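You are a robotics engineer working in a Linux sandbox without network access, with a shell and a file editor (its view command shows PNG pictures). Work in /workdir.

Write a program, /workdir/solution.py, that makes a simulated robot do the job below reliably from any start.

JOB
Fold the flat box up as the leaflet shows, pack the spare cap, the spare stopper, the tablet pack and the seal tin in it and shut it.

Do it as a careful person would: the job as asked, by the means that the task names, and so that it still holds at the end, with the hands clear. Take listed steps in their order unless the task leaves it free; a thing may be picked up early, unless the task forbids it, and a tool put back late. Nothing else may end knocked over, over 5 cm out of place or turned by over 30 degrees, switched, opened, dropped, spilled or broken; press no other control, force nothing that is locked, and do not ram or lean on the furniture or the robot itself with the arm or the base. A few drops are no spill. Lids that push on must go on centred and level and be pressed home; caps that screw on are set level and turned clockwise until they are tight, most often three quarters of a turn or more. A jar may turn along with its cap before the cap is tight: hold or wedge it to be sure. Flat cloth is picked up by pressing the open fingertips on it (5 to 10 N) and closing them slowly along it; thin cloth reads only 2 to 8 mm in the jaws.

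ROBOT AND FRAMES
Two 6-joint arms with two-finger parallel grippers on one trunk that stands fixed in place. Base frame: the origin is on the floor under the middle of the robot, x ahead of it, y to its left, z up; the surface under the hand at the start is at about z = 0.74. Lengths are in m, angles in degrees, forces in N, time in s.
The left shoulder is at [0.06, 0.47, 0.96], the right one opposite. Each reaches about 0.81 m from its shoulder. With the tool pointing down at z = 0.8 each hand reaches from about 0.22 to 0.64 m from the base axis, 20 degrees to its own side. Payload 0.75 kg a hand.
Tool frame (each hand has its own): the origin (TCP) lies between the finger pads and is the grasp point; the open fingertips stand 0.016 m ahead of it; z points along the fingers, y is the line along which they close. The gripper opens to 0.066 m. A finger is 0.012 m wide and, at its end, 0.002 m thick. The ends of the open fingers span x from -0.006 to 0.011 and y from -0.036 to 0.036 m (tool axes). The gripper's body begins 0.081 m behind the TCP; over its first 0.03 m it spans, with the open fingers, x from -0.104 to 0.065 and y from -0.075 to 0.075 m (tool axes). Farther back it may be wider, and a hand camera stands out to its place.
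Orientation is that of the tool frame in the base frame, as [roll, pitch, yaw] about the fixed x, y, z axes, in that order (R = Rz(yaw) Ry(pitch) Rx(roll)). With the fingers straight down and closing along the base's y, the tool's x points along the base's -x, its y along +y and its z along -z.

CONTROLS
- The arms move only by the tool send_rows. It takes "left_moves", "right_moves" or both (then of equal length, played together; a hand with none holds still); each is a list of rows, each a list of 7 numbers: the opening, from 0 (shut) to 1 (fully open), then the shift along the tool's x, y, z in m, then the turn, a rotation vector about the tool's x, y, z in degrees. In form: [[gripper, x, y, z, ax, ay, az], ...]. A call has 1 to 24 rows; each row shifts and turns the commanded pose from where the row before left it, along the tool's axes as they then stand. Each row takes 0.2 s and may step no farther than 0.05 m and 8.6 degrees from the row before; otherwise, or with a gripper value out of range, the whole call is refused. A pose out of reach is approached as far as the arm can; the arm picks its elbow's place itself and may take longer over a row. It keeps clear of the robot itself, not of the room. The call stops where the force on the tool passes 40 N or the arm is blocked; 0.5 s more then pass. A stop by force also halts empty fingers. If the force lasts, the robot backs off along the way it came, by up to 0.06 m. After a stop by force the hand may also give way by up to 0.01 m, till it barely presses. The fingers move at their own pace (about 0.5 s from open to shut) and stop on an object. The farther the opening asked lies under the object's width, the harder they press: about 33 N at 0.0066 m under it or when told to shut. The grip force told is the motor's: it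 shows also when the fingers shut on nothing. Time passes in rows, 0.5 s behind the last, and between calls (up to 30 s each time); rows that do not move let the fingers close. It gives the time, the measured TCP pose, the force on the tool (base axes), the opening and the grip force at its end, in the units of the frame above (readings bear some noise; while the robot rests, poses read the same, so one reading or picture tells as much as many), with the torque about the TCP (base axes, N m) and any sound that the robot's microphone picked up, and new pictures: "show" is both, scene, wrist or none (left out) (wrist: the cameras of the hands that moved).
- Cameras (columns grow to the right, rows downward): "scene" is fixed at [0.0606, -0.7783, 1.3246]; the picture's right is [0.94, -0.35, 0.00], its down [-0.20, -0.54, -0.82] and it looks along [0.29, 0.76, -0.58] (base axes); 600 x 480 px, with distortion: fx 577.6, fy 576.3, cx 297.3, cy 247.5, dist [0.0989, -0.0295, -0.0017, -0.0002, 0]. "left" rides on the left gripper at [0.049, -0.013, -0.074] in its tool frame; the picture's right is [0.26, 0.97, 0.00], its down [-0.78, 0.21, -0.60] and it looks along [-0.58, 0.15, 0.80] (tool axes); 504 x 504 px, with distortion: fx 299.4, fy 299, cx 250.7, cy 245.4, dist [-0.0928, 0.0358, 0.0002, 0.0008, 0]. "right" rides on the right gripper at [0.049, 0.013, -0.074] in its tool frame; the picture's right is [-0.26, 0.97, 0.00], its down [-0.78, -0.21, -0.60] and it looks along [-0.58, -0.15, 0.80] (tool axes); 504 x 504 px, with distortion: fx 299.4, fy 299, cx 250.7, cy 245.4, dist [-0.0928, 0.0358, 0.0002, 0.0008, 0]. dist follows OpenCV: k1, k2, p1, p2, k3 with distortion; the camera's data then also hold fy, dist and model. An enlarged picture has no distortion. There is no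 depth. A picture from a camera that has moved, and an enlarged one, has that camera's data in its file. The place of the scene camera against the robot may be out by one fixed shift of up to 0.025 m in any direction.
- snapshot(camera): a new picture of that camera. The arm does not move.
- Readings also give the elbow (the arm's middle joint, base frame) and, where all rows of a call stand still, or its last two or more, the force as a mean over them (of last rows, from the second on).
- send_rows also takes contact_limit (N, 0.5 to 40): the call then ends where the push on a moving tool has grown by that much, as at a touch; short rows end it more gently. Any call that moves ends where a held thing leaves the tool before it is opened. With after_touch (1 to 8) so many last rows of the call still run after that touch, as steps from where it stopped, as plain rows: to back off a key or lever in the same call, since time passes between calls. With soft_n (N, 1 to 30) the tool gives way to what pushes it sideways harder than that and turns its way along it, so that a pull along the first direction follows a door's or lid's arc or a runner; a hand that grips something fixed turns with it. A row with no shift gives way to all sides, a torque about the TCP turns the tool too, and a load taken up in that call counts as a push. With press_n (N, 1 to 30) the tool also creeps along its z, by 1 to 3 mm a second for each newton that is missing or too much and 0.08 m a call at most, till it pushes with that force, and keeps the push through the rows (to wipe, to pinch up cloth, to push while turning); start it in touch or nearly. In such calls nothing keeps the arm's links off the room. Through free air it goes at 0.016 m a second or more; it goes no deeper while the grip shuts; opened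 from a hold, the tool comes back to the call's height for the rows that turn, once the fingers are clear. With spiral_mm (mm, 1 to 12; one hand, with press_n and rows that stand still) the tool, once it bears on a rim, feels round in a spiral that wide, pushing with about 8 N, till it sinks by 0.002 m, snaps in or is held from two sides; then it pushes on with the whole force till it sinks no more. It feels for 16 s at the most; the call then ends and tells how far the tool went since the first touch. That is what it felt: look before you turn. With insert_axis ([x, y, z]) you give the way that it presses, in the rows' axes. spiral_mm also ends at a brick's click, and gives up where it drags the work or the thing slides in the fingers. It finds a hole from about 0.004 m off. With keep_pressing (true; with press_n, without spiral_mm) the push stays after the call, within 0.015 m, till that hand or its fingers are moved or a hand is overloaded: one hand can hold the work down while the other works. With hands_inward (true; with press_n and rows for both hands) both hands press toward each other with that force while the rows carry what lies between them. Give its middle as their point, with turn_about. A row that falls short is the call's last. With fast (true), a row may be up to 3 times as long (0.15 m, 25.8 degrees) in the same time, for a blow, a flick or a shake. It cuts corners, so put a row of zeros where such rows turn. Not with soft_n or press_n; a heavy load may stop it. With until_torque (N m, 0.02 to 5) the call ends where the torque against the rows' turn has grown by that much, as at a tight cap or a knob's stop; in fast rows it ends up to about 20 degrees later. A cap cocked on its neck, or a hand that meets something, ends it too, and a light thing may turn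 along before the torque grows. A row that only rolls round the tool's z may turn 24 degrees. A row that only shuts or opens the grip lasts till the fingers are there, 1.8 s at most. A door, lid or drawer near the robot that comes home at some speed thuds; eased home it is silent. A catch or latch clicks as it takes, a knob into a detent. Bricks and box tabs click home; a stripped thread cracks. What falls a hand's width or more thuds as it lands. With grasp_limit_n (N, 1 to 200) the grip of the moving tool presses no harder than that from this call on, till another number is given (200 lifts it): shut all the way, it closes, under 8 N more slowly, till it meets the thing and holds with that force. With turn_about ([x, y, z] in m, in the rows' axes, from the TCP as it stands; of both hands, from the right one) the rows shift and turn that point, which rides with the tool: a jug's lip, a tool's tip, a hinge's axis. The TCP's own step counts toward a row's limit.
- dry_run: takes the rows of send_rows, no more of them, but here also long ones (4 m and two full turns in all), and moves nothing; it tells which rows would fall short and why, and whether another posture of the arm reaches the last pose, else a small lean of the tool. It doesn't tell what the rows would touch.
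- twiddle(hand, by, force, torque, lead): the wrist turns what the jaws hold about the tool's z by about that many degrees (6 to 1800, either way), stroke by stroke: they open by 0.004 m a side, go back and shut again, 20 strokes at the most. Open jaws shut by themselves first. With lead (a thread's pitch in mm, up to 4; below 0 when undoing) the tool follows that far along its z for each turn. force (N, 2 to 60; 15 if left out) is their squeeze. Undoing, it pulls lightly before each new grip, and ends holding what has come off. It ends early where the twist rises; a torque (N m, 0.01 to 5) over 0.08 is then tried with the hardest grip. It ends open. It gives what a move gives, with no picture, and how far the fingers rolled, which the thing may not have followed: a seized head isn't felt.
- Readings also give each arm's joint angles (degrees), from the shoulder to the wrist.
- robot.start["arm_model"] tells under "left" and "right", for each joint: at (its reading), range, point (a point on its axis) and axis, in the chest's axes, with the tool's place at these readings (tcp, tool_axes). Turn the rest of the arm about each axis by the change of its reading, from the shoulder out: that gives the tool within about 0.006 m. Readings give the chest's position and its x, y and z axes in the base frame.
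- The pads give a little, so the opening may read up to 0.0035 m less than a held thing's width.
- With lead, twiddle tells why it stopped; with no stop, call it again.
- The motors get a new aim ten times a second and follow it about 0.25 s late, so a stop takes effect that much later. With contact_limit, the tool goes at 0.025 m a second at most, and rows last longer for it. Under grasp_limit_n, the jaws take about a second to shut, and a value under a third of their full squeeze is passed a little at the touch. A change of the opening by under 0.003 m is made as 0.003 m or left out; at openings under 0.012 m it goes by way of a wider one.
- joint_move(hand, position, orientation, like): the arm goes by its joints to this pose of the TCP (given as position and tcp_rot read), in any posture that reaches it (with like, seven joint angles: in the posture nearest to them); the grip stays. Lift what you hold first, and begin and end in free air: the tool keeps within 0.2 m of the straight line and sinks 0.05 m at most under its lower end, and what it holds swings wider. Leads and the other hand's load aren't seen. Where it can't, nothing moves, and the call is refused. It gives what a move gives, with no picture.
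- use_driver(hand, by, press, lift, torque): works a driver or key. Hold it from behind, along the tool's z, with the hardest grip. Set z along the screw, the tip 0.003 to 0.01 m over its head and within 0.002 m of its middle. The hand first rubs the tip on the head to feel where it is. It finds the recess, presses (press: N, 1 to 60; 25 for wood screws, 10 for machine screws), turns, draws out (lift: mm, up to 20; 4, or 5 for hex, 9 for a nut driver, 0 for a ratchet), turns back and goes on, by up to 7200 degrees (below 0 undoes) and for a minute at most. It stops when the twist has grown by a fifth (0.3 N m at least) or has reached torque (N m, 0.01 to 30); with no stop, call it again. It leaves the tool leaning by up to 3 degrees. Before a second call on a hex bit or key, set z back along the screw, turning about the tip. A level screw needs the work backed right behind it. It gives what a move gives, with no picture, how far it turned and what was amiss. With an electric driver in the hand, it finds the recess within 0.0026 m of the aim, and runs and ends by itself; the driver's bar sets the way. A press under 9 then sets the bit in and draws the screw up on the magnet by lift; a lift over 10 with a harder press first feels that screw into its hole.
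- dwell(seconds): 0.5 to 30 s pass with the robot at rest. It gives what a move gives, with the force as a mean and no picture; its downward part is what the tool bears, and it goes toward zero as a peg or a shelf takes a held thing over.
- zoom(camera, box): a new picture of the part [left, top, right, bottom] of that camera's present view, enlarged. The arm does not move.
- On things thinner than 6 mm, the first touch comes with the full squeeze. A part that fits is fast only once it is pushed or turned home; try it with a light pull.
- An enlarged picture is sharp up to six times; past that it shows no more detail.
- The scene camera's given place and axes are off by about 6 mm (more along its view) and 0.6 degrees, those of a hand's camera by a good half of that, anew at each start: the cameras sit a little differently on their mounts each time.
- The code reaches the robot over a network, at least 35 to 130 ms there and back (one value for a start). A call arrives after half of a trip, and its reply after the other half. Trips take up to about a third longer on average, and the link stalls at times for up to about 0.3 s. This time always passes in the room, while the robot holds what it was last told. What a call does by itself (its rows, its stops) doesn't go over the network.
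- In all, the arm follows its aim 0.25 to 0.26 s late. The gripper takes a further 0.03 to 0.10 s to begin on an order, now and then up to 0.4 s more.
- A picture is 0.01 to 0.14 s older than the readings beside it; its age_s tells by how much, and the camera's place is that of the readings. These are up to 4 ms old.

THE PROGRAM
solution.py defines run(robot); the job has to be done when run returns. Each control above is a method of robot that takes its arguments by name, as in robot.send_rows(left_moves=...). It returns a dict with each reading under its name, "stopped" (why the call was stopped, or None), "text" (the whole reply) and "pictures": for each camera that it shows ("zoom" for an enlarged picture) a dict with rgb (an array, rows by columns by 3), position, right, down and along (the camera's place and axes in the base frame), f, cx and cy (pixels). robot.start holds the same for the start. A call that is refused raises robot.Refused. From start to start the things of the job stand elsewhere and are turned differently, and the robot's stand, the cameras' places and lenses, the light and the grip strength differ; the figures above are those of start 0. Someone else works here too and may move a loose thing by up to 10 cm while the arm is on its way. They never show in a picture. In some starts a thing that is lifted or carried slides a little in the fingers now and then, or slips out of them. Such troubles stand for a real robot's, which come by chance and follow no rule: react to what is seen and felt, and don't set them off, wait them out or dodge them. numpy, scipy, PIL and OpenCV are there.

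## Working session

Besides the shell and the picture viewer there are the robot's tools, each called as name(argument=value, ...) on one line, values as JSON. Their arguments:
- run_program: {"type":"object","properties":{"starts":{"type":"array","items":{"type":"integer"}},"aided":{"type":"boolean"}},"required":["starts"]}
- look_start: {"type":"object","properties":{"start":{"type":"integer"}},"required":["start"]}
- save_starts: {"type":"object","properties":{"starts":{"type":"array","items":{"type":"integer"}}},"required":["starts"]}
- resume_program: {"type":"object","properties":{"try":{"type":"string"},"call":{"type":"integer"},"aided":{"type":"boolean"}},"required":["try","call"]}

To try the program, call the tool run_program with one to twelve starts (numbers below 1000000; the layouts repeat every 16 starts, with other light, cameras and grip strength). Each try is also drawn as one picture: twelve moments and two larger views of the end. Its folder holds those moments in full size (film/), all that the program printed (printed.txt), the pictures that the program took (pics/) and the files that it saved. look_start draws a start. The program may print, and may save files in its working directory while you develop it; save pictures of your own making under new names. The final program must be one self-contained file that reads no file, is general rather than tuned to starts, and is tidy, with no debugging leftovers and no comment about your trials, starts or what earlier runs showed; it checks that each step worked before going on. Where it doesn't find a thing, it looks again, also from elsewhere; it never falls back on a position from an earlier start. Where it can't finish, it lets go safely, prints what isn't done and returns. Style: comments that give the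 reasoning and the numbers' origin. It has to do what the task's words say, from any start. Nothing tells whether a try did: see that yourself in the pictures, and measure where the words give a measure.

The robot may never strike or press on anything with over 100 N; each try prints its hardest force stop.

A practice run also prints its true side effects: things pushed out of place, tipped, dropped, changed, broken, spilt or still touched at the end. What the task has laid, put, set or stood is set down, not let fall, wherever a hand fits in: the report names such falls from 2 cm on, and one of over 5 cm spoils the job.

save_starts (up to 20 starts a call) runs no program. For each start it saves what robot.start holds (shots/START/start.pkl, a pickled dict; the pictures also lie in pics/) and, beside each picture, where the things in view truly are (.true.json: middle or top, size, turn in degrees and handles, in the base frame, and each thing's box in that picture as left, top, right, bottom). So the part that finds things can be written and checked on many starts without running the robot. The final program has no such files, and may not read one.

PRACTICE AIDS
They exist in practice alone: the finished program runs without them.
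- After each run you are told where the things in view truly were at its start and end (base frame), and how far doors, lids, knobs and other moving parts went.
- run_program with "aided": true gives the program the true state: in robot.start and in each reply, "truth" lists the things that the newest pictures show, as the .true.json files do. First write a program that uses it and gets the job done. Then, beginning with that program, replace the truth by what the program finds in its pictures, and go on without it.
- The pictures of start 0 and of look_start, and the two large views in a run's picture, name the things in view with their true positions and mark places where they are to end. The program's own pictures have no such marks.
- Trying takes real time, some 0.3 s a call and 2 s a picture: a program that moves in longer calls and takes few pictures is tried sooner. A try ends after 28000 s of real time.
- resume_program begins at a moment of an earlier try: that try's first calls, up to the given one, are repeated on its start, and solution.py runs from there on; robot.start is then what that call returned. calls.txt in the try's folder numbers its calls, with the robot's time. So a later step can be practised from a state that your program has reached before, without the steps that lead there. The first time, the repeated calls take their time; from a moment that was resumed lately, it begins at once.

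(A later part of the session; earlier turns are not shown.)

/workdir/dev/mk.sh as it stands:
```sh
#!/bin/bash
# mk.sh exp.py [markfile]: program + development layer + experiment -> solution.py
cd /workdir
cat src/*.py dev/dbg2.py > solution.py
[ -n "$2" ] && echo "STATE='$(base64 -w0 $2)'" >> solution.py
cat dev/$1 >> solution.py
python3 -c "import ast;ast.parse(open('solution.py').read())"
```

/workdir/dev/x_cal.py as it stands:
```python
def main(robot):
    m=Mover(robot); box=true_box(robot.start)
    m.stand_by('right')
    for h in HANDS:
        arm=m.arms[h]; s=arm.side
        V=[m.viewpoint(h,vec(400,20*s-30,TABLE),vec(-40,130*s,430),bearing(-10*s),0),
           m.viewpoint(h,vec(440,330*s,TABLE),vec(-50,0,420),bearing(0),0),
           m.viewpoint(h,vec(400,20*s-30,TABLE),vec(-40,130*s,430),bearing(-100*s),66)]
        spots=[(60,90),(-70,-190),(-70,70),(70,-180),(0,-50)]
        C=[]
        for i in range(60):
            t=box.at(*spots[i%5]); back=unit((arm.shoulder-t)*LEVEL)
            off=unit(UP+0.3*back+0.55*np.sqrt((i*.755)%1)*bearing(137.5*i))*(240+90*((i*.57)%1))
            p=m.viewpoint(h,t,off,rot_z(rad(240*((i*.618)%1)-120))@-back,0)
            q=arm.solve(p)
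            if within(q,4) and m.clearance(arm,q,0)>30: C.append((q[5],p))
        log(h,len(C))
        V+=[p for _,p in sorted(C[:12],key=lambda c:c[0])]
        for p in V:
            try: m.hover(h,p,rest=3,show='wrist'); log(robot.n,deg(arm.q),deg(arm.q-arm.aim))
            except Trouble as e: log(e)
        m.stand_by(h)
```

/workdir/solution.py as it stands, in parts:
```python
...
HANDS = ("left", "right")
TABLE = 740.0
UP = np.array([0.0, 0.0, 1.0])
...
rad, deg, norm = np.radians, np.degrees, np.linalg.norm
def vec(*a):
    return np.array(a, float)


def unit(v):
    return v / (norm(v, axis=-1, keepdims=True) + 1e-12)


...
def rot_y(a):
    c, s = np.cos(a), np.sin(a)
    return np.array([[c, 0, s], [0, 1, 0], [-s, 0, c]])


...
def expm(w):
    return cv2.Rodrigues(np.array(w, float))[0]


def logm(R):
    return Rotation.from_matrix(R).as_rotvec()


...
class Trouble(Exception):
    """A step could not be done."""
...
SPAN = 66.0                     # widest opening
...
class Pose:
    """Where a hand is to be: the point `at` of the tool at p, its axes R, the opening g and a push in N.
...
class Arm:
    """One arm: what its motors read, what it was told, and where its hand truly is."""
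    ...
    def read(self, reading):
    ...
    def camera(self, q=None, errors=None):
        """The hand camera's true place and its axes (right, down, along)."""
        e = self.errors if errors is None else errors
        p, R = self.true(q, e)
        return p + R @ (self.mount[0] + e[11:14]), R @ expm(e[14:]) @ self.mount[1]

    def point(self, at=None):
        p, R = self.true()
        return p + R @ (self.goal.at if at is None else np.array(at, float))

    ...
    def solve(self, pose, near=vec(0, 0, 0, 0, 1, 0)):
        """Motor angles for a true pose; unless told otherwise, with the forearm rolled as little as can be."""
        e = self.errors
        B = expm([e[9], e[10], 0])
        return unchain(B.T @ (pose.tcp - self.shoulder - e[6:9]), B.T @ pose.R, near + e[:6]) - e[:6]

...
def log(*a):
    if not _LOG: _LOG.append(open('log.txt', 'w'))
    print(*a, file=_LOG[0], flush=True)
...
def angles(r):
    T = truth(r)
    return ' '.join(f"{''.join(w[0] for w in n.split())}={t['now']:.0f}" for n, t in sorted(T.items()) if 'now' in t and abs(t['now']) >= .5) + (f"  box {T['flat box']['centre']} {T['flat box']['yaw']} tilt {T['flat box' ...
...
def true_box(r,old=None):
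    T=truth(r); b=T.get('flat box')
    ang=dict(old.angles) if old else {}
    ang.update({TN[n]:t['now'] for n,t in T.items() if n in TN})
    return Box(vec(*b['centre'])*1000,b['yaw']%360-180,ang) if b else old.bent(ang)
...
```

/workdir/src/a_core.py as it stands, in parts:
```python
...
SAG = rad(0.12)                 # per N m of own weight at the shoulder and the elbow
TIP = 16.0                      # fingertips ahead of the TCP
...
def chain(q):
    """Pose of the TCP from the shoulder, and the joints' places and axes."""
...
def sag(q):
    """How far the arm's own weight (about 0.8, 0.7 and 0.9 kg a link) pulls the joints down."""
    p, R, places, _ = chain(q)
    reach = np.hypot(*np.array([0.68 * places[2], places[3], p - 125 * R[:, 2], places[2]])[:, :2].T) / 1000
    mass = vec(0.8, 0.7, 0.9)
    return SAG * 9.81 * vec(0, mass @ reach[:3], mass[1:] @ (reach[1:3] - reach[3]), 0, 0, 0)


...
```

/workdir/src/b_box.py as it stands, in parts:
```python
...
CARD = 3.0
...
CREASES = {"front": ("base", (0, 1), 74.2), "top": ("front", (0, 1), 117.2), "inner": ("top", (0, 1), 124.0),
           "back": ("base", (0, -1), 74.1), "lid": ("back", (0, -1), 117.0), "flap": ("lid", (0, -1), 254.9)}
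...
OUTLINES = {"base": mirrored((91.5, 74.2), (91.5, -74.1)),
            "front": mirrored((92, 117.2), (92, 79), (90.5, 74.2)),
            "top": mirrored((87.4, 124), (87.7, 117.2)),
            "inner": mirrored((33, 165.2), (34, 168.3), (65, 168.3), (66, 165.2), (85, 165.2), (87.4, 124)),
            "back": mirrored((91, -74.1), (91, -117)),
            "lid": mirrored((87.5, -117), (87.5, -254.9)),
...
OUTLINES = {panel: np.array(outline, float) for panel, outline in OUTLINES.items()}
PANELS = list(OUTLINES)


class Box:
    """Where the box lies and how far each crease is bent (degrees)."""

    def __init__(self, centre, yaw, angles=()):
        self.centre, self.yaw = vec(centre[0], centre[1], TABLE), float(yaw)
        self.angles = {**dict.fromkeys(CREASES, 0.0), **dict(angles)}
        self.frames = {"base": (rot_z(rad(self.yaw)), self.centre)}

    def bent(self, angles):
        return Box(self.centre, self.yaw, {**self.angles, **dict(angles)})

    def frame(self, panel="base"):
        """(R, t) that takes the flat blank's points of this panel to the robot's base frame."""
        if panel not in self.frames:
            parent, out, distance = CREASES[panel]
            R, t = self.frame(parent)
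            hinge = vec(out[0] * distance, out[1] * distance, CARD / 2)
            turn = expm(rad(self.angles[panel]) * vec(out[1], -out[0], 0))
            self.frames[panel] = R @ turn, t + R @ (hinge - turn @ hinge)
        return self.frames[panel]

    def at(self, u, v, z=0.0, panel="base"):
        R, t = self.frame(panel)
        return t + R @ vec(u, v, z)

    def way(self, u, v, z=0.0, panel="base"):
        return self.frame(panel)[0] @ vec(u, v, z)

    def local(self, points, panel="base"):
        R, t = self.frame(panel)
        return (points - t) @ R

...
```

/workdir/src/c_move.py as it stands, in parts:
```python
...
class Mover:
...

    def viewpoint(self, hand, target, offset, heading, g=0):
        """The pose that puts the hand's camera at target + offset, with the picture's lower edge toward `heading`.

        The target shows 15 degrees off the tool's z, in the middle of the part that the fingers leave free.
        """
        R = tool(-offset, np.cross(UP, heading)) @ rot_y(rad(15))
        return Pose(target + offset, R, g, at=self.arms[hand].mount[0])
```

View /tmp/m.png

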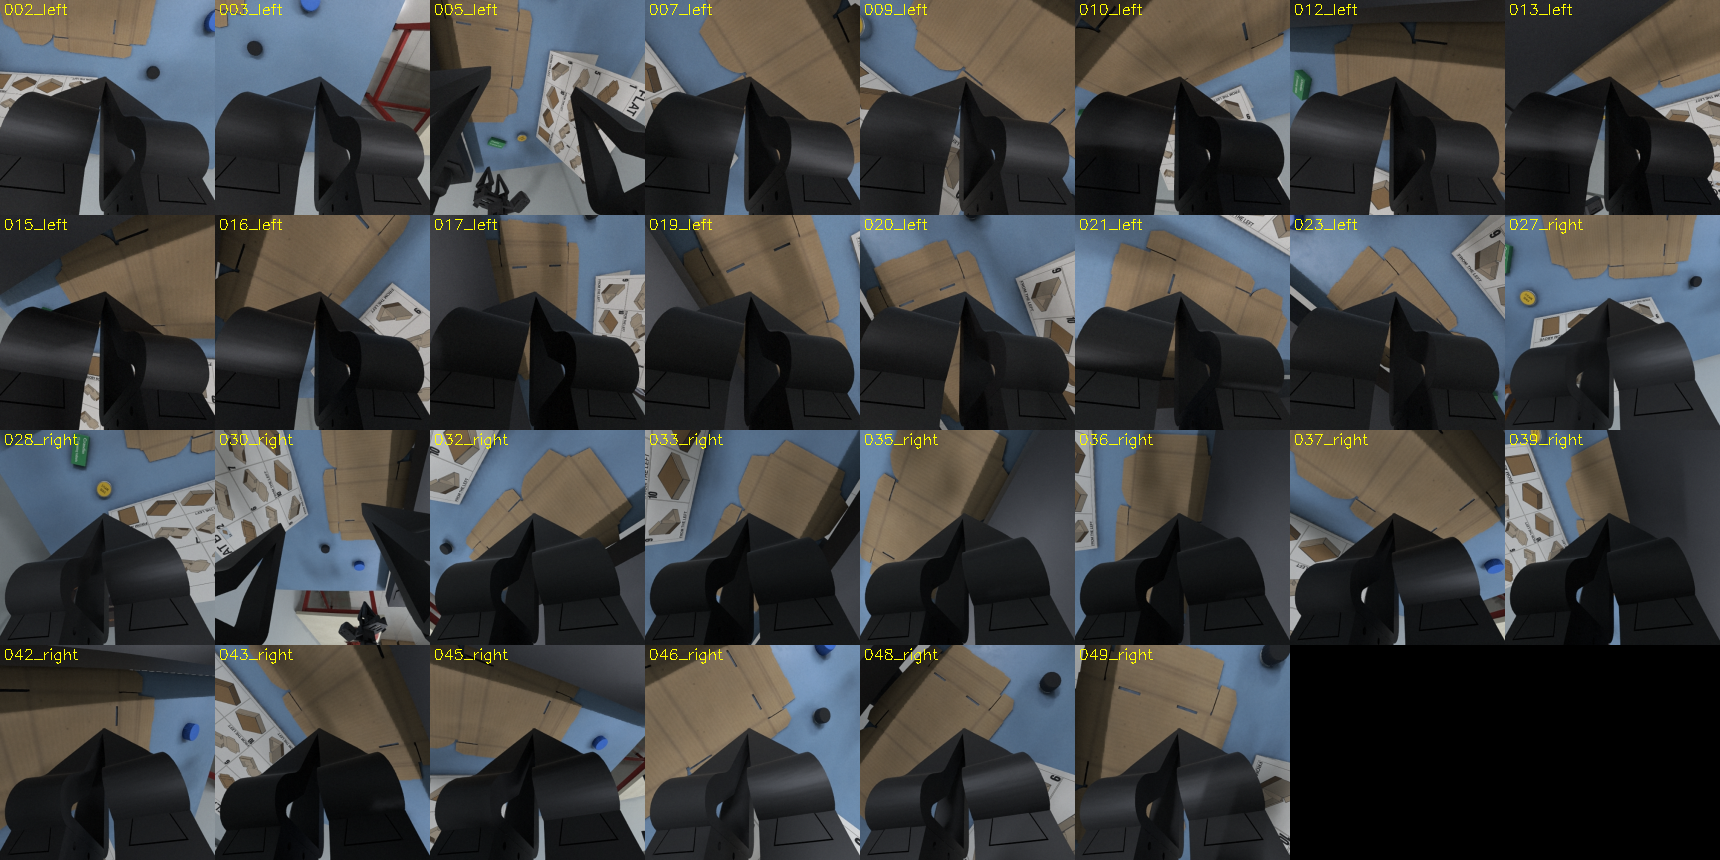

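```bash
cd /workdir/src && python3 - <<'E'
s=open('c_move.py').read()
s=s.replace('''def viewpoint(self, hand, target, offset, heading, g=0):''','''def viewpoint(self, hand, target, offset, heading):''')
s=s.replace('''The target shows 15 degrees off the tool's z, in the middle of the part that the fingers leave free.''','''The target shows 24 degrees off the tool's z, in the middle of the part that the open fingers leave free.''')
s=s.replace('rot_y(rad(15))','rot_y(rad(24))').replace('return Pose(target + offset, R, g, at=','return Pose(target + offset, R, SPAN, at=')
open('c_move.py','w').write(s)
s=open('b_box.py').read()
s=s.replace('''PANELS = list(OUTLINES)
''','''PANELS = list(OUTLINES)
HINGES = list(CREASES)


def hangs_on(panel, crease):
    return panel == crease or panel != "base" and hangs_on(CREASES[panel][0], crease)


def faces(outline):
    """The half spaces (normals, distances) whose common part is a panel's convex hull."""
    hull = cv2.convexHull(outline.astype(np.float32), clockwise=True)[:, 0].astype(float)
    sides = unit(np.cross(UP, np.c_[np.roll(hull, -1, 0) - hull, 0 * hull[:, 0]]))
    return np.vstack([sides, UP, -UP]), np.r_[(sides[:, :2] * hull).sum(1), CARD, 0]


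def rim(outline, step=4.0):
    """Points along a panel's outline and their outward normals; corners are left out, as pictures round them."""
    points, normals = [], []
    for a, b in zip(outline, np.roll(outline, -1, 0)):
        length = norm(b - a)
        for t in np.linspace(3, length - 3, int((length - 3) / step)):
            points.append([*(a + (b - a) * t / length), 0])
            normals.append(unit(np.cross(UP, [*(b - a), 0])))
    return np.array(points), np.array(normals)


FACES = {panel: faces(outline) for panel, outline in OUTLINES.items()}
RIMS = {panel: rim(outline) for panel, outline in OUTLINES.items()}
MOVES_WITH = np.array([[hangs_on(panel, crease) for crease in HINGES] for panel in PANELS])
''')
s=s.replace('''    def frame(self, panel="base"):''','''    def changed(self, d):
        """The box after a change of x, y, yaw and the creases' angles."""
        return Box(self.centre[:2] + d[:2], self.yaw + d[2], {k: self.angles[k] + a for k, a in zip(HINGES, d[3:])})

    def frame(self, panel="base"):''')
s+='''
    def hit(self, eye, points):
        """Where the rays from the eye through the points first meet the box, as a share of the way to the point."""
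        first = np.full(len(points), np.inf)
        for panel, (normals, distances) in FACES.items():
            start = self.local(eye, panel)
            rate = (self.local(points, panel) - start) @ normals.T + 1e-9
            t = (distances - normals @ start) / rate
            enter, leave = np.where(rate < 0, t, 0).max(1), np.where(rate > 0, t, np.inf).min(1)
            first = np.where(enter < leave, np.minimum(first, enter), first)
        return first

    def contours(self, eye):
        """Points of the edges that show from the eye: place, outward direction across the ray, panel, and whether
        card (rather than the table) lies behind."""
        parts = []
        for i, panel in enumerate(PANELS):
            (R, t), (flat, out) = self.frame(panel), RIMS[panel]
            view = self.local(eye, panel) - flat - CARD / 2 * UP
            # Of a rim's two edges the outline is the one between a face that shows and a face that does not.
            face = np.where(((out * view).sum(1) > 0) != (view[:, 2] > 0), 1, -1)[:, None] * UP
            across = unit(np.cross(np.cross(out, UP), view))
            across *= np.sign((across * (out + face)).sum(1))[:, None]
            parts.append((t + (flat + CARD / 2 * (UP + face)) @ R.T, across @ R.T, np.full(len(flat), i)))
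        points, across, panels = map(np.concatenate, zip(*parts))
        reach = norm(points - eye, axis=1)
        behind = np.array([(self.hit(eye, points + d * across) - 1) * reach for d in (0.5, 2, 4)])
        bare, backed = np.isinf(behind).all(0), np.isfinite(behind).all(0) & (behind > 8).all(0)
        keep = bare | backed
        return points[keep], across[keep], panels[keep], backed[keep]

    def leverage(self, points, across, panels):
        """How far each point moves along `across` for a unit of each change that `changed` takes."""
        columns = [across[:, 0], across[:, 1], rad(np.cross(points - self.centre, across)[:, 2])]
        for k, crease in enumerate(HINGES):
            parent, (u, v), distance = CREASES[crease]
            arm = points - self.at(u * distance, v * distance, CARD / 2, parent)
            columns.append(rad(np.cross(arm, across) @ self.way(v, -u, 0, parent)) * MOVES_WITH[panels, k])
        return np.column_stack(columns)
'''
open('b_box.py','w').write(s)
E
cat > d_see.py <<'E'


# --------------------------------------------------------------------------------------------------
# Seeing.  Only the hand cameras are used: they can be put where the view is free.
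# --------------------------------------------------------------------------------------------------
# The table as a grid of cells, x along the first axis.
CELL, CORNER = 3.0, vec(90, -660)
GRID = np.dstack([*np.meshgrid(CORNER[0] + CELL * np.arange(240), CORNER[1] + CELL * np.arange(440), indexing="ij"),
                  np.full((240, 440), TABLE)])
# A colour cast shifts log(red / blue) alike for all things; the card lies this far above the blue table.
CARD_WARMTH = 0.83


class Picture:
    """A hand camera's picture, with the motor angles at which it was taken."""

    def __init__(self, arm, shot):
        self.arm, self.q = arm, arm.q.copy()
        self.eye, self.axes = arm.camera()
        self.focal, self.middle = vec(shot["f"], shot.get("fy", shot["f"])), vec(shot["cx"], shot["cy"])
        self.dist = shot.get("dist", np.zeros(5))
        rgb = shot["rgb"].astype(np.float32) + 1
        red, green, blue = np.log(cv2.GaussianBlur(rgb, (0, 0), 1.0)).transpose(2, 0, 1)
        self.light = (red + green + blue) / 3
        lit = self.light > np.log(30)
        counts = gaussian_filter1d(np.histogram((red - blue)[self.light > np.log(55)], np.arange(-0.7, 0.91, 0.01))[0] * 1.0, 2)
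        cast = -0.695 + 0.01 * (counts[:65] + counts[83:148]).argmax()
        # Warmth is 0 on the table, 1 on card and about 0.45 on anything grey; both are close to 0.05 in greenness.
        self.warmth, self.greenness = (red - blue - cast) / CARD_WARMTH, green - (red + blue) / 2
        plain = lit & (np.abs(self.greenness - 0.05) < 0.14)
        self.card, self.table = plain & (np.abs(self.warmth - 1.05) < 0.3), plain & (np.abs(self.warmth) < 0.2)
        # This mix is nought for the table in light and in shade, so its steps lie just on the card's edges.
        self.cover = cv2.GaussianBlur(rgb[..., 0] - np.float32(np.exp(cast)) * rgb[..., 2], (0, 0), 0.6)

    def move(self, twist):
        self.eye, self.axes = self.eye + twist[:3], expm(twist[3:]) @ self.axes

    def pixels(self, points):
        p = (points - self.eye) @ self.axes
        xy = p[..., :2] / np.maximum(p[..., 2:], 1)
        r2 = np.minimum((xy ** 2).sum(-1, keepdims=True), 2)
        k1, k2, p1, p2 = self.dist[:4]
        xy = xy * (1 + k1 * r2 + k2 * r2 ** 2 + 2 * (xy @ vec(p2, p1))[..., None]) + r2 * vec(p2, p1)
        return xy * self.focal + self.middle

    def sample(self, image, points):
        """The image's values at these points in space; nought outside the picture."""
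        pixels = self.pixels(points)
        return map_coordinates(np.float32(image), [pixels[..., 1], pixels[..., 0]], order=1)

    def evidence(self):
        """For each cell of the table: 1 if its ray shows card, -1 if bare table, else 0."""
        return self.sample(1.0 * self.card - self.table, GRID)

    def shadow(self, solids, twist=np.zeros(6)):
        """The cells that these convex solids hide from the camera, were it moved by the twist."""
        mask, turn = np.zeros(GRID.shape[:2], np.uint8), expm(twist[3:])
        for corners in solids:
            rays = (corners - self.eye - twist[:3]) @ turn
            cells = (self.eye[:2] + rays[:, :2] * (self.eye[2] - TABLE) / np.maximum(-rays[:, 2:], 15) - CORNER) / CELL
            cv2.fillConvexPoly(mask, cv2.convexHull(np.int32(16 * cells[:, ::-1])), 1, shift=4)
        return mask

    def edges(self, box, reach):
        """Looks for the box's edges up to `reach` pixels from where they should be.

        Returns the points, their directions and panels, how far off each edge was found (mm), and how sure that is.
        """
        points, across, panels, backed = box.contours(self.eye)
        pixel = norm(points - self.eye, axis=1) / self.focal[0]
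        steps = np.arange(-reach - 4, reach + 4.1, 0.5)
        line = points[:, None] + across[:, None] * (pixel[:, None] * steps)[..., None]
        card, table, cover, light = (self.sample(image, line) for image in (self.card, self.table, self.cover, self.light))
        inner, outer, before, after = np.s_[:, :-16], np.s_[:, 16:], np.s_[:, 7:-9], np.s_[:, 9:-7]
        bare = (cover[before] - cover[after]) / np.maximum(cover[inner], 5) * (card[inner] > 0.5) * (table[outer] > 0.5)
        # Card before card shows only as a step in brightness.
        shaded = np.abs(light[before] - light[after]) * (card[inner] > 0.5) * (card[outer] > 0.5)
        strength = np.where(backed[:, None], shaded / 0.03, bare / 0.08)
        best = (strength * (1 - 0.3 * np.abs(steps[8:-8]) / reach)).argmax(1)
        inside = (best > 0) & (best < strength.shape[1] - 1)
        a, b, c = (strength[np.arange(len(best)), np.clip(best + k, 0, strength.shape[1] - 1)] for k in (-1, 0, 1))
        offset = steps[best + 8] + 0.25 * np.clip((a - c) / np.minimum(a - 2 * b + c, -1e-6), -1, 1)
        found = inside & (b > 1)
        sigma = pixel * np.where(backed, 2, 1)
        return points[found], across[found], panels[found], (offset * pixel)[found], sigma[found]


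def search(score, spread, rounds=7, count=150):
    """The best offset in a normal distribution with this covariance, by drawing closer round the best draws."""
    random = np.random.default_rng(0)
    draws, scores = np.zeros((1, len(spread))), [score(np.zeros(len(spread)))]
    middle, cloud = draws[0], spread
    for _ in range(rounds):
        new = random.multivariate_normal(middle, cloud, count, method="eigh")
        draws, scores = np.vstack([draws, new]), scores + [score(d) for d in new]
        elite = draws[np.argsort(scores)[-count // 8:]]
        middle, cloud = elite[len(elite) // 2:].mean(0), 1.5 * np.cov(elite.T) + 0.1 * cloud
    return draws[np.argmax(scores)]


def refine(pictures, box, spread, wobble, reaches):
    """Fits the box and the cameras to the edges in the pictures.

    `spread` is how far each of the box's numbers may be out, `wobble` the covariance of a camera's shift and turn.
    Returns the box, the edges' information matrix, and for each edge that was found its panel and whether it fits.
    """
    n = len(spread)
    prior = np.diag(np.r_[1 / (np.square(spread) + 1e-6), np.zeros(6 * len(pictures))])
    prior[n:, n:] = np.kron(np.eye(len(pictures)), np.linalg.inv(wobble))
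    total = np.zeros(len(prior))
    for reach in reaches:
        rows, offsets, seen = [], [], []
        for i, picture in enumerate(pictures):
            points, across, panels, offset, sigma = picture.edges(box, reach)
            J = np.zeros((len(points), len(prior)))
            J[:, :n] = box.leverage(points, across, panels)
            J[:, n + 6 * i:n + 6 * i + 6] = -np.c_[across, np.cross(points - picture.eye, across)]
            rows.append(J / sigma[:, None])
            offsets.append(offset / sigma)
            seen.append(panels)
        J, offsets = np.vstack(rows), np.concatenate(offsets)
        step, scale = np.zeros(len(prior)), max(reach / 6, 0.5)
        for _ in range(10):
            left = offsets - J @ step
            weights = 1 / (scale ** 2 + left ** 2)
            information = J.T @ (J * weights[:, None])
            step = np.linalg.solve(information + prior, J.T @ (weights * offsets) - prior @ total)
        total += step
        box = box.changed(step[:n])
        for i, picture in enumerate(pictures):
            picture.move(step[n + 6 * i:n + 6 * i + 6])
    return box, information, np.concatenate(seen), np.abs(left) < 1.2


def solids(box):
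    return [box.corners(panel) for panel in PANELS]


# What a calibrated camera's place (mm) and turn may still be out by, from posture to posture.
WOBBLE = np.diag(np.r_[[0.7] * 3, rad([0.15] * 3)] ** 2)
# Sizes of an arm's errors as the task gives them: a few degrees at the wrist, some millimetres at the mounts.
ERROR_SIZES = np.r_[rad([2, 1.5, 1.5, 5, 2.5, 3]), [7] * 3, rad([1, 1]), [4] * 3, rad([0.4] * 3)]


class Calibration:
    """The flat blank is a target of known shape: each picture of it tells where the camera truly was."""

    def __init__(self, arms, pictures):
        self.arms, self.sightings = arms, []
        self.first = self.blank = self.find_blank(pictures)
        self.sizes = np.r_[ERROR_SIZES, ERROR_SIZES, 40, 40, 8]
        self.state, self.covariance = np.zeros(37), np.eye(37)

    @staticmethod
    def find_blank(pictures):
        """Slides the blank's outline, at all turns, over what the pictures show on the table."""
        evidence, found = np.float32(sum(picture.evidence() for picture in pictures)), []
        for yaw in range(-180, 180, 5):
            template = np.zeros((221, 221), np.float32)
            for corners in solids(Box((0, 0), yaw)):
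                cv2.fillConvexPoly(template, cv2.convexHull(np.int32(corners[:, 1::-1] / CELL + 110.5)), 1)
            score = cv2.filter2D(evidence, -1, template, borderType=cv2.BORDER_CONSTANT)
            found.append((score.max(), GRID.reshape(-1, 3)[score.argmax()], yaw))
        score, centre, yaw = max(found, key=lambda f: f[0] * (1 if abs(f[2]) < 90 else 0.9))
        if score < 0.4 * template.sum():
            raise Trouble("the flat box is not to be seen")
        return Box(centre, yaw)

    def unpack(self, state):
        x = state * self.sizes
        return dict(zip(HANDS, (x[:17], x[17:34]))), self.first.changed(x[34:])

    def misfit(self, state, sightings):
        """For each sighting, the twist from the camera as it was seen (in the blank's frame) to the camera as modelled."""
        errors, blank = self.unpack(state)
        R, t = blank.frame()
        twists = []
        for arm, q, eye, axes, _ in sightings:
            place, turned = arm.camera(q, errors[arm.name])
            twists.append(np.r_[place - t - R @ eye, logm(turned @ (R @ axes).T)])
        return twists

    def sighting(self, picture, weight=None):
        return picture.arm, picture.q, self.blank.local(picture.eye), self.blank.frame()[0].T @ picture.axes, weight

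    def doubt(self, picture):
        """The covariance of the picture's camera against the blank, as things stand."""
        sighting = [self.sighting(picture)]
        J = np.array([self.misfit(self.state + 0.01 * d, sighting)[0] for d in np.eye(37)]).T / 0.01
        return J @ self.covariance @ J.T + WOBBLE

    def add(self, picture):
        """Takes in a picture; returns whether the blank was found in it."""
        picture.eye, picture.axes = picture.arm.camera(picture.q)
        doubt, evidence, parts = self.doubt(picture), picture.evidence(), solids(self.blank)
        picture.move(search(lambda twist: cv2.mean(evidence, picture.shadow(parts, twist))[0] * 0
                            + float((evidence * picture.shadow(parts, twist)).sum()), 2 * doubt))
        _, information, _, fits = refine([picture], self.blank, np.zeros(17), 4 * doubt, (20, 14, 10, 6, 4, 3))
        if fits.sum() < 40 or fits.mean() < 0.8:
            return False
        covariance = np.linalg.inv(information[17:, 17:] / 4 + np.linalg.inv(100 * doubt)) + WOBBLE
        self.sightings.append(self.sighting(picture, np.linalg.cholesky(np.linalg.inv(covariance)).T))
        fit = least_squares(lambda state: np.concatenate(
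            [state] + [s[4] @ twist for s, twist in zip(self.sightings, self.misfit(state, self.sightings))]),
            self.state, loss="soft_l1", f_scale=2.5, diff_step=None, max_nfev=8)
        self.state, self.covariance = fit.x, np.linalg.inv(fit.jac.T @ fit.jac)
        errors, self.blank = self.unpack(self.state)
        for hand, arm in self.arms.items():
            arm.errors = errors[hand]
        return True
E
sed -i 's/lambda twist: cv2.mean(evidence, picture.shadow(parts, twist))\[0\] \* 0$/lambda twist:/; s/^ *+ float((evidence \* picture.shadow/                            float((evidence * picture.shadow/' d_see.py
cd ../dev && cat > data.py <<'E'
import sys,pickle,glob,cv2,numpy as np,os
sys.path.insert(0,'/workdir')
import solution as S
from solution import *
def load(run):
    """records of a run, with rgb loaded lazily"""
    d=glob.glob(f'/workdir/runs/{run}')[0]; rec=pickle.load(open(d+'/rec.pkl','rb')); files={}
    for f in sorted(glob.glob(d+'/pics/*.png')): files.setdefault(f.split('_')[-1][:-4],[]).append(f)
    for r in rec:
        r['pictures']=r['pics']
        for c,p in r['pics'].items(): p['file']=files[c].pop(0) if files.get(c) else None
    return rec
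def shot(r,c): p=r['pics'][c]; return {**p,'rgb':cv2.imread(p['file'])[...,::-1]}
def overlay(pic,rgb,box,scale=1):
    im=cv2.resize(np.ascontiguousarray(rgb[...,::-1]),None,fx=scale,fy=scale,interpolation=cv2.INTER_CUBIC); P,A,_,B=box.contours(pic.eye)
    for u,b in zip((pic.pixels(P)+.5)*scale-.5,B):
        if abs(u).max()<3000: cv2.circle(im,(int(u[0]*16),int(u[1]*16)),12,(0,255,0) if b else (0,0,255),-1,cv2.LINE_AA,4)
    return im
def sheet(ims,cols,h,out='/tmp/m.png'):
    ims=[cv2.resize(im,(int(im.shape[1]*h/im.shape[0]),h),interpolation=cv2.INTER_AREA) for im in ims]
    rows=[np.hstack(ims[i:i+cols]) for i in range(0,len(ims),cols)]; W=max(r.shape[1] for r in rows)
    cv2.imwrite(out,np.vstack([np.pad(r,((0,0),(0,W-r.shape[1]),(0,0))) for r in rows]))
E
cat > t_cal.py <<'E'
from data import *
import time
for st in sys.argv[1:]:
    rec=load(f'049_start{st}'); arms={h:Arm(h,rec[0]) for h in HANDS}; pics=[]; t0=time.time()
    for r in rec:
        for h in HANDS:
            if h in r['pics']: arms[h].read(r); pics.append(Picture(arms[h],shot(r,h))); pics[-1].rgb=shot(r,h)['rgb']
    by={h:[p for p in pics if p.arm.name==h] for h in HANDS}
    first=by['left'][:4]+by['right'][:4]
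    c=Calibration(arms,first); T=true_box(rec[0]); print(st,'first',c.first.centre-T.centre,c.first.yaw-T.yaw)
    order=[by[h][i] for i in (3,1,0) for h in HANDS]+by['left'][4:]+by['right'][4:]
    print(''.join('+' if c.add(p) else '-' for p in order),'blank',c.blank.centre-T.centre,round(c.blank.yaw-T.yaw,2),'time',round(time.time()-t0))
    E=np.array(c.misfit(c.state,c.sightings)); W=np.array([np.linalg.norm(s[4]@e) for s,e in zip(c.sightings,E)]); print('   chi',W.round(1))
    for h in HANDS: e=arms[h].errors; print('  ',h,deg(e[:6]),e[6:9],deg(e[9:11]),e[11:14],deg(e[14:]))
    pickle.dump((c.state,{h:a.errors for h,a in arms.items()},c.blank.centre,c.blank.yaw),open(f'cal_{st}.pkl','wb'))
    for p in order: p.eye,p.axes=p.arm.camera(p.q)
    sheet([overlay(p,p.rgb,c.blank)[:260] for p in order],5,190)
E
./mk.sh x_cal.py; python3 t_cal.py 10 0
```

```text
10 first [13.  0.  0.] 1.0
++++++++++++-+++++++++++++++++ blank [3.2 8.9 0. ] 0.47 time 26
   chi [3.1 3.5 1.  1.7 1.8 1.5 2.1 1.6 1.9 1.4 1.2 1.3 0.8 0.9 1.1 1.8 2.4 2.1 2.5 2.1 0.9 1.9 1.1 1.8 1.9 3.  2.  1.4 3.1]
   left [ 1.3  0.2 -0.1 -1.5  0.4  3. ] [-0.7  5.6 -1.6] [-0.5  0.2] [-3.5  2.4  5.5] [-0.8 -0.2  0. ]
   right [-2.6  0.6  0.2 10.  -2.5 -1.6] [ 0.9 -5.9 -1.3] [ 1.4 -0.2] [1.  4.6 4.7] [-0.2 -0.1 -0.1]
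0 first [-27.   5.   0.] 9.0
++++++++++++++++++++++++-+++++ blank [-1.1  1.2  0. ] -0.04 time 26
   chi [2.5 1.6 1.1 1.5 2.8 1.9 0.9 1.4 1.  1.  1.1 1.3 0.6 2.5 2.9 2.1 1.3 2.2 0.4 1.1 0.9 1.8 2.2 1.3 1.8 1.3 1.3 2.4 1.6]
   left [-1.7  0.1  0.4  5.8 -0.1  0.4] [-1.1 -4.1  1.1] [ 0.2 -0.2] [-2.2  4.4  3.8] [-0.2 -0.1 -0. ]
   right [ 0.1 -0.4 -0.4 -1.5  2.2  4.5] [ 0.4  4.2 -2.9] [0.2 0.6] [3.8 0.8 1. ] [-0.  -0.1  0.1]
```

```bash
cd /workdir/dev && (python3 t_cal.py 1 3 7 > /tmp/o1 & python3 t_cal.py 9 11 13 > /tmp/o2; wait; cat /tmp/o1 /tmp/o2 | grep -v chi) && cat > t_tip.py <<'E'
from data import *
ims=[]
for st in (10,0,7):
    rec=load(f'049_start{st}'); err=pickle.load(open(f'cal_{st}.pkl','rb'))[1]
    for h in HANDS:
        arm=Arm(h,rec[0]); arm.errors=err[h]; r=[r for r in rec if h in r['pics']][3]; arm.read(r); s=shot(r,h); p=Picture(arm,s)
        for sg in(-1,1):
            P=np.array([arm.point((x,sg*(arm.width/2+y),TIP)) for x in(-6,6) for y in(0,2)]); u=p.pixels(P); c=u.mean(0).astype(int)
            im=cv2.resize((255*(s['rgb'][c[1]-40:c[1]+40,c[0]-40:c[0]+40,::-1]/255.)**.6).astype('u1'),None,fx=4,fy=4,interpolation=cv2.INTER_CUBIC)
            for v in (u-c+40.5)*4: cv2.circle(im,tuple(v.astype(int)),2,(0,0,255),-1)
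            ims.append(im)
sheet(ims,4,300)
E
python3 t_tip.py
```

```text
1 first [1. 0. 0.] -1.0
++++-+++++++++++++++++++++++++ blank [ 3.3 -0.6  0. ] -0.74 time 24
   left [-1.   0.6 -0.5  2.4 -1.6 -4.3] [-1.2  0.3 -0.8] [-0.4  0.1] [-7.5 -1.6  3. ] [ 0.   0.1 -0. ]
   right [-0.4 -0.2  0.6  0.5 -0.3 -1.1] [ 1.1 -0.3 -3.1] [ 0.2 -0.3] [-0.5 -2.8  1.6] [0.1 0.2 0. ]
3 first [ 7. -8.  0.] 0.0
++++++++++++++++++++++++++++++ blank [-6.   1.2  0. ] 0.49 time 25
   left [-0.6  0.  -0.1  2.8  1.8  4. ] [-0.4 -0.3 -0.6] [-0.5  0.8] [-0.1 -1.4 -0.6] [0.1 0.2 0.1]
   right [-0.1 -0.4 -0.2  0.5  1.8  2.6] [ 0.8 -0.  -2.7] [0.5 0.7] [-3.1 -0.7  1.8] [-0.3 -0.4  0. ]
7 first [-16.  21.   0.] 2.0
++++-+++++++++-+++++++++++++++ blank [-2.  -4.1  0. ] -0.4 time 24
   left [-0.4  0.5 -0.  -0.5 -0.5 -6.3] [-0.7 -1.  -0.3] [-0.  -0.8] [ 3.2 -1.5 -4.2] [-0.  -0.1 -0.1]
   right [ 0.3  0.6  0.8 -3.   1.1  3.1] [0.3 1.8 1.1] [-0.3 -1. ] [-0.2  2.7 -0.8] [-0.1 -0.2  0. ]
9 first [-2. -3.  0.] -1.0
++++++++++++++++++++-+++++++++ blank [-2.3 -1.4  0. ] -0.27 time 24
   left [-0.9  1.1 -0.3  1.7 -1.  -1.3] [-0.6  0.2  0.6] [-0.3 -0.2] [-0.6  0.3  3.3] [-0.   0.5 -0. ]
   right [-0.8 -0.1  0.6  1.1  1.3 -1.1] [ 0.6 -0.3  0. ] [ 0.2 -0.3] [ 1.2 -1.6 -1.3] [ 0.2 -0.  -0. ]
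11 first [-11. -15.   0.] 1.0
+++++++++++-+++++++++-+++++++- blank [0.7 2.8 0. ] 0.56 time 24
   left [ 0.1  1.  -0.4  2.   0.9 -0.8] [ 0.3 -0.1 -2.7] [-0.9  0.3] [-3.  -0.7  4.7] [ 0.1 -0.1 -0. ]
   right [ 0.4  0.   0.5  0.6 -2.2 -1.9] [-0.7 -0.5 -0.9] [ 0.3 -0.3] [-3.4 -0.9  5. ] [ 0.4 -0.3 -0. ]
13 first [-2.  8.  0.] -2.0
++++++++++++++++++++++++++++++ blank [-4.2 -1.4  0. ] -0.0 time 25
   left [ 0.5 -0.3  0.8 -0.8  1.6  3.2] [ 1.2 -0.9 -1.3] [-0.2 -0.1] [-3.8  1.3  2.2] [-0.4  0.1  0. ]
   right [ 0.9 -0.3  0.6 -2.  -0.8  0.1] [-1.1  1.2 -3. ] [-0.1 -0.1] [ 5.7 -0.8 -1. ] [-0.1 -0.2  0. ]
```

View /tmp/m.png

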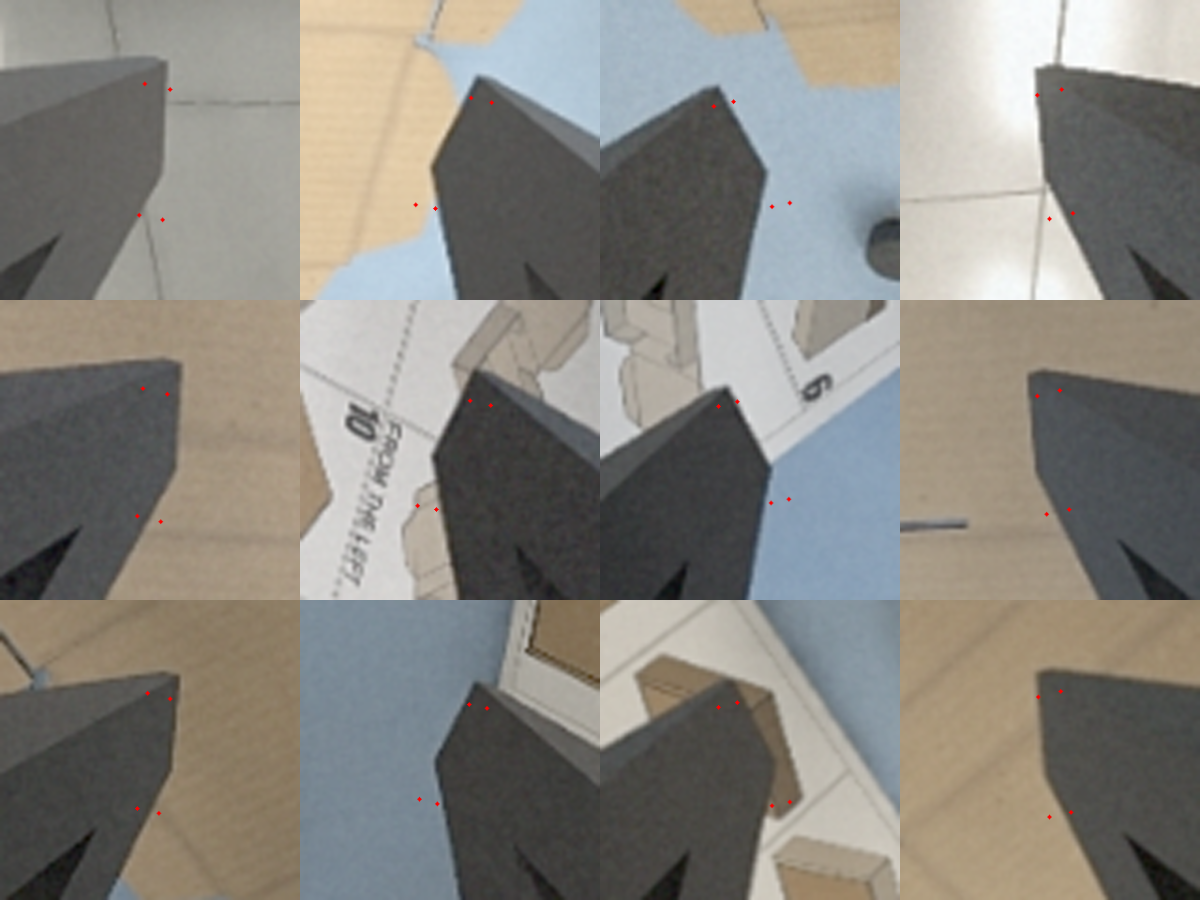

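```bash
cd /workdir/dev && cat > t_bias.py <<'E'
from data import *
from collections import defaultdict
R=[]
for st in (0,1,3,7,9,10,11,13):
    rec=load(f'049_start{st}'); _,err,c,yaw=pickle.load(open(f'cal_{st}.pkl','rb')); box=Box(c,yaw)
    arms={h:Arm(h,rec[0]) for h in HANDS}
    for h in HANDS: arms[h].errors=err[h]
    for r in rec:
        for h in HANDS:
            if h in r['pics']:
                arms[h].read(r); p=Picture(arms[h],shot(r,h)); e0=p.eye.copy(); a0=p.axes.copy()
                _,_,_,f=refine([p],box,np.zeros(17),WOBBLE*9,(5,3,3))
                if len(f)<60: continue
                P,A,K,off,sig=p.edges(box,3); L=box.local(P)
                R.append(dict(st=st,h=h,L=L,A=A@box.frame()[0],K=K,off=off,sig=sig,eye=box.local(p.eye),q=p.q))
pickle.dump(R,open('bias.pkl','wb'))
E
python3 t_bias.py; cat > t_bias2.py <<'E'
from data import *
R=pickle.load(open('bias.pkl','rb'))
# unknowns: per segment offset (mirror-shared), bias in px for top / bottom contour, cameras free
segs={}
def seg(k,l):
    p=PANELS[k]; o=OUTLINES[p]; a,b=o,np.roll(o,-1,0); t=np.clip(((l[:2]-a)*(b-a)).sum(1)/((b-a)**2).sum(1),0,1); i=np.linalg.norm(a+(b-a)*t[:,None]-l[:2],axis=1).argmin()
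    m=(a[i]+b[i])/2; n=unit(np.cross(UP,[*(b[i]-a[i]),0]))
    return segs.setdefault((p if isinstance(p,str) else p[0],round(abs(m[0])),round(m[1])),len(segs)),n
N=30; H=np.zeros((N+3,N+3)); g=np.zeros(N+3); cnt=np.zeros(N)
for r in R:
    ok=np.abs(r['off']/r['sig'])<1.5; L,A,K,off,sig=(r[k][ok] for k in('L','A','K','off','sig'))
    J=np.zeros((len(L),N+3))
    for i in range(len(L)): s,n=seg(K[i],L[i]); J[i,s]=A[i]@n; cnt[s]+=1
    J[:,N]=sig; J[:,N+1]=(L[:,2]>1)*A[:,2]; J[:,N+2]=(L[:,2]<1)*A[:,2]
    C=np.c_[A,np.cross(L-r['eye'],A)/300]; J/=sig[:,None]; C/=sig[:,None]; y=off/sig
    Pm=np.eye(len(L))-C@np.linalg.solve(C.T@C+1e-3*np.eye(6),C.T)
    H+=J.T@Pm@J; g+=J.T@Pm@y
x=np.linalg.solve(H+np.diag([4]*N+[.1]*3),g)
for k,i in segs.items(): print(k,int(cnt[i]),round(x[i],2),end=' | ')
print('\npx bias, top z, bottom z',x[N:].round(2).tolist(), 'median |res| px',np.median(np.concatenate([np.abs(r['off']/r['sig']) for r in R])))
E
python3 t_bias2.py
```

```text
('front', 0, 117) 82 0.28 | ('inner', 50, 168) 1298 -0.97 | ('inner', 76, 165) 176 -0.87 | ('inner', 86, 145) 1660 0.61 | ('back', 0, -117) 25 0.18 | ('lid', 88, -186) 295 -0.13 | ('side', 133, 0) 6049 0.76 | ('front ear', 107, 127) 1052 -0.5 | ('front ear', 126, 117) 670 0.48 | ('front ear', 131, 89) 1377 0.88 | ('back ear', 131, -86) 1089 0.57 | ('back ear', 126, -111) 760 0.39 | ('back ear', 107, -121) 1102 -0.02 | ('lid', 0, -255) 169 -0.29 | ('flap', 76, -272) 1332 -0.09 | ('flap', 0, -289) 2796 -0.16 | ('wing', 102, -132) 216 0.54 | ('wing', 109, -141) 432 0.67 | ('wing', 117, -154) 590 0.57 | ('wing', 121, -198) 2877 0.15 | ('wing', 104, -242) 1288 -0.49 | ('front ear', 94, 99) 80 -0.54 | ('wing', 96, -126) 79 0.23 | ('back ear', 94, -96) 10 -0.46 | 
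px bias, top z, bottom z [-0.22, -0.78, 1.55] median |res| px 0.11491777747869492
```

```bash
cd /workdir/dev && cat > t_bias3.py <<'E'
from data import *
src=open('t_bias2.py').read(); exec(src[src.index('R=pickle'):src.index('N=30')])
N=30; G=N+3+8; H=np.zeros((G,G)); g=np.zeros(G); cnt=np.zeros(N); keep=[]
for st in (0,1,3,7,9,10,11,13):
    rec=load(f'049_start{st}'); state,err,c,yaw=pickle.load(open(f'cal_{st}.pkl','rb')); box=Box(c,yaw); arms={h:Arm(h,rec[0]) for h in HANDS}
    Hs=np.zeros((G+34,G+34)); gs=np.zeros(G+34); Rb,tb=box.frame()
    for r in R:
        if r['st']!=st: continue
        ok=np.abs(r['off']/r['sig'])<1.5; L,A,K,off,sig=(r[k][ok] for k in('L','A','K','off','sig'))
        J=np.zeros((len(L),G+34))
        for i in range(len(L)): s,n=seg(K[i],L[i]); J[i,s]=A[i]@n; cnt[s]+=1
        J[:,N]=sig; J[:,N+1]=(L[:,2]>1)*A[:,2]; J[:,N+2]=(L[:,2]<1)*A[:,2]
        C=-np.c_[A,np.cross(L-r['eye'],A)]@np.kron(np.eye(2),Rb.T); arm=arms[r['h']]; e=err[r['h']]; p0,R0=arm.camera(r['q'],e)
        D=np.array([np.r_[(x:=arm.camera(r['q'],e+1e-4*d))[0]-p0,logm(x[1]@R0.T)]/1e-4 for d in np.eye(17)]).T
        k=G+17*(r['h']=='right'); J[:,k:k+17]=C@D
        sg=sag(r['q'])/SAG; pl,ax=chain(r['q'])[2:]; com=chain(r['q'])[0]-125*chain(r['q'])[1][:,2]; tq=(np.cross(com-pl,-UP)*ax).sum(1)*9e-3
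        for j,(jj,v) in enumerate(((1,sg[1]),(2,sg[2]),(3,tq[3]),(4,tq[4]))): J[:,N+3+j]=C@D[:,jj]*rad(v)
        y=off+C@r['twist']
        W=np.linalg.inv(np.diag((.5*sig)**2)+C@(WOBBLE*.3)@C.T); Hs+=J.T@W@J; gs+=J.T@W@y
    sz=ERROR_SIZES.copy(); sz[8]=float(sys.argv[1]); P=np.r_[1/sz**2,1/sz**2]; Hs[G:,G:]+=np.diag(P); gs[G:]-=P*np.r_[err['left'],err['right']]
    K=np.linalg.solve(Hs[G:,G:],np.c_[Hs[G:,:G],gs[G:]]); H+=Hs[:G,:G]-Hs[:G,G:]@K[:,:-1]; g+=gs[:G]-Hs[:G,G:]@K[:,-1]; keep.append((K,np.r_[err['left'],err['right']]))
Hp=H+np.diag([1]*N+[.1]*3+[float(sys.argv[2])]*8); x=np.linalg.solve(Hp,g); sd=np.sqrt(np.diag(np.linalg.inv(Hp)))
for k,i in segs.items():
    if cnt[i]>150: print(*k,round(x[i],2),end=' | ')
print('\npx bias, top z, bottom z, sag',x[N:N+7].round(2).tolist(),sd[N:N+7].round(2).tolist())
E=np.array([e+K[:,-1]-K[:,:-1]@x for K,e in keep]).reshape(-1,17); E[:,[0,1,2,3,4,5,9,10,14,15,16]]*=57.3
print('mean',E.mean(0),'\nstd ',E.std(0))
E
sed -i "s/eye=box.local(p.eye),q=p.q/eye=box.local(p.eye),q=p.q,twist=np.r_[p.eye-e0,logm(p.axes@a0.T)]/" t_bias.py; python3 t_bias.py; python3 t_bias3.py 7 1e6;  python3 t_bias3.py 7 1
```

```text
inner 50 168 0.17 | inner 76 165 0.21 | inner 86 145 1.27 | lid 88 -186 0.48 | side 133 0 1.64 | front ear 107 127 0.39 | front ear 126 117 1.61 | front ear 131 89 1.75 | back ear 131 -86 1.45 | back ear 126 -111 1.25 | back ear 107 -121 0.25 | lid 0 -255 0.86 | flap 76 -272 0.85 | flap 0 -289 1.25 | wing 102 -132 0.81 | wing 109 -141 1.07 | wing 117 -154 1.02 | wing 121 -198 0.99 | wing 104 -242 0.76 | 
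px bias, top z, bottom z, sag [-0.19, -0.83, 1.58, -0.0, -0.0, 0.0, -0.0] [0.04, 1.39, 1.39, 0.0, 0.0, 0.0, 0.0]
mean [-0.3 -0.   0.1  1.1  0.2  0.2 -0.  -0.8 -0.2  0.   0.  -0.6  0.4  1.  -0.1 -0.   0. ] 
std  [0.9 0.4 0.3 3.1 1.4 2.9 1.6 2.6 0.9 0.2 0.5 3.3 2.4 3.2 0.2 0.2 0. ]
inner 50 168 0.19 | inner 76 165 0.23 | inner 86 145 1.29 | lid 88 -186 0.49 | side 133 0 1.66 | front ear 107 127 0.41 | front ear 126 117 1.63 | front ear 131 89 1.77 | back ear 131 -86 1.47 | back ear 126 -111 1.27 | back ear 107 -121 0.27 | lid 0 -255 0.88 | flap 76 -272 0.87 | flap 0 -289 1.28 | wing 102 -132 0.82 | wing 109 -141 1.09 | wing 117 -154 1.03 | wing 121 -198 1.0 | wing 104 -242 0.78 | 
px bias, top z, bottom z, sag [-0.2, -0.73, 1.65, -0.0, 0.01, -0.03, -0.11] [0.04, 1.4, 1.4, 0.01, 0.03, 0.07, 0.07]
mean [-0.3  0.   0.1  1.1  0.2  0.2  0.  -0.7 -0.3  0.   0.  -0.5  0.4  0.8 -0.1 -0.   0. ] 
std  [0.9 0.4 0.3 3.1 1.4 2.9 1.6 2.7 1.  0.2 0.5 3.3 2.4 3.2 0.2 0.2 0. ]
```

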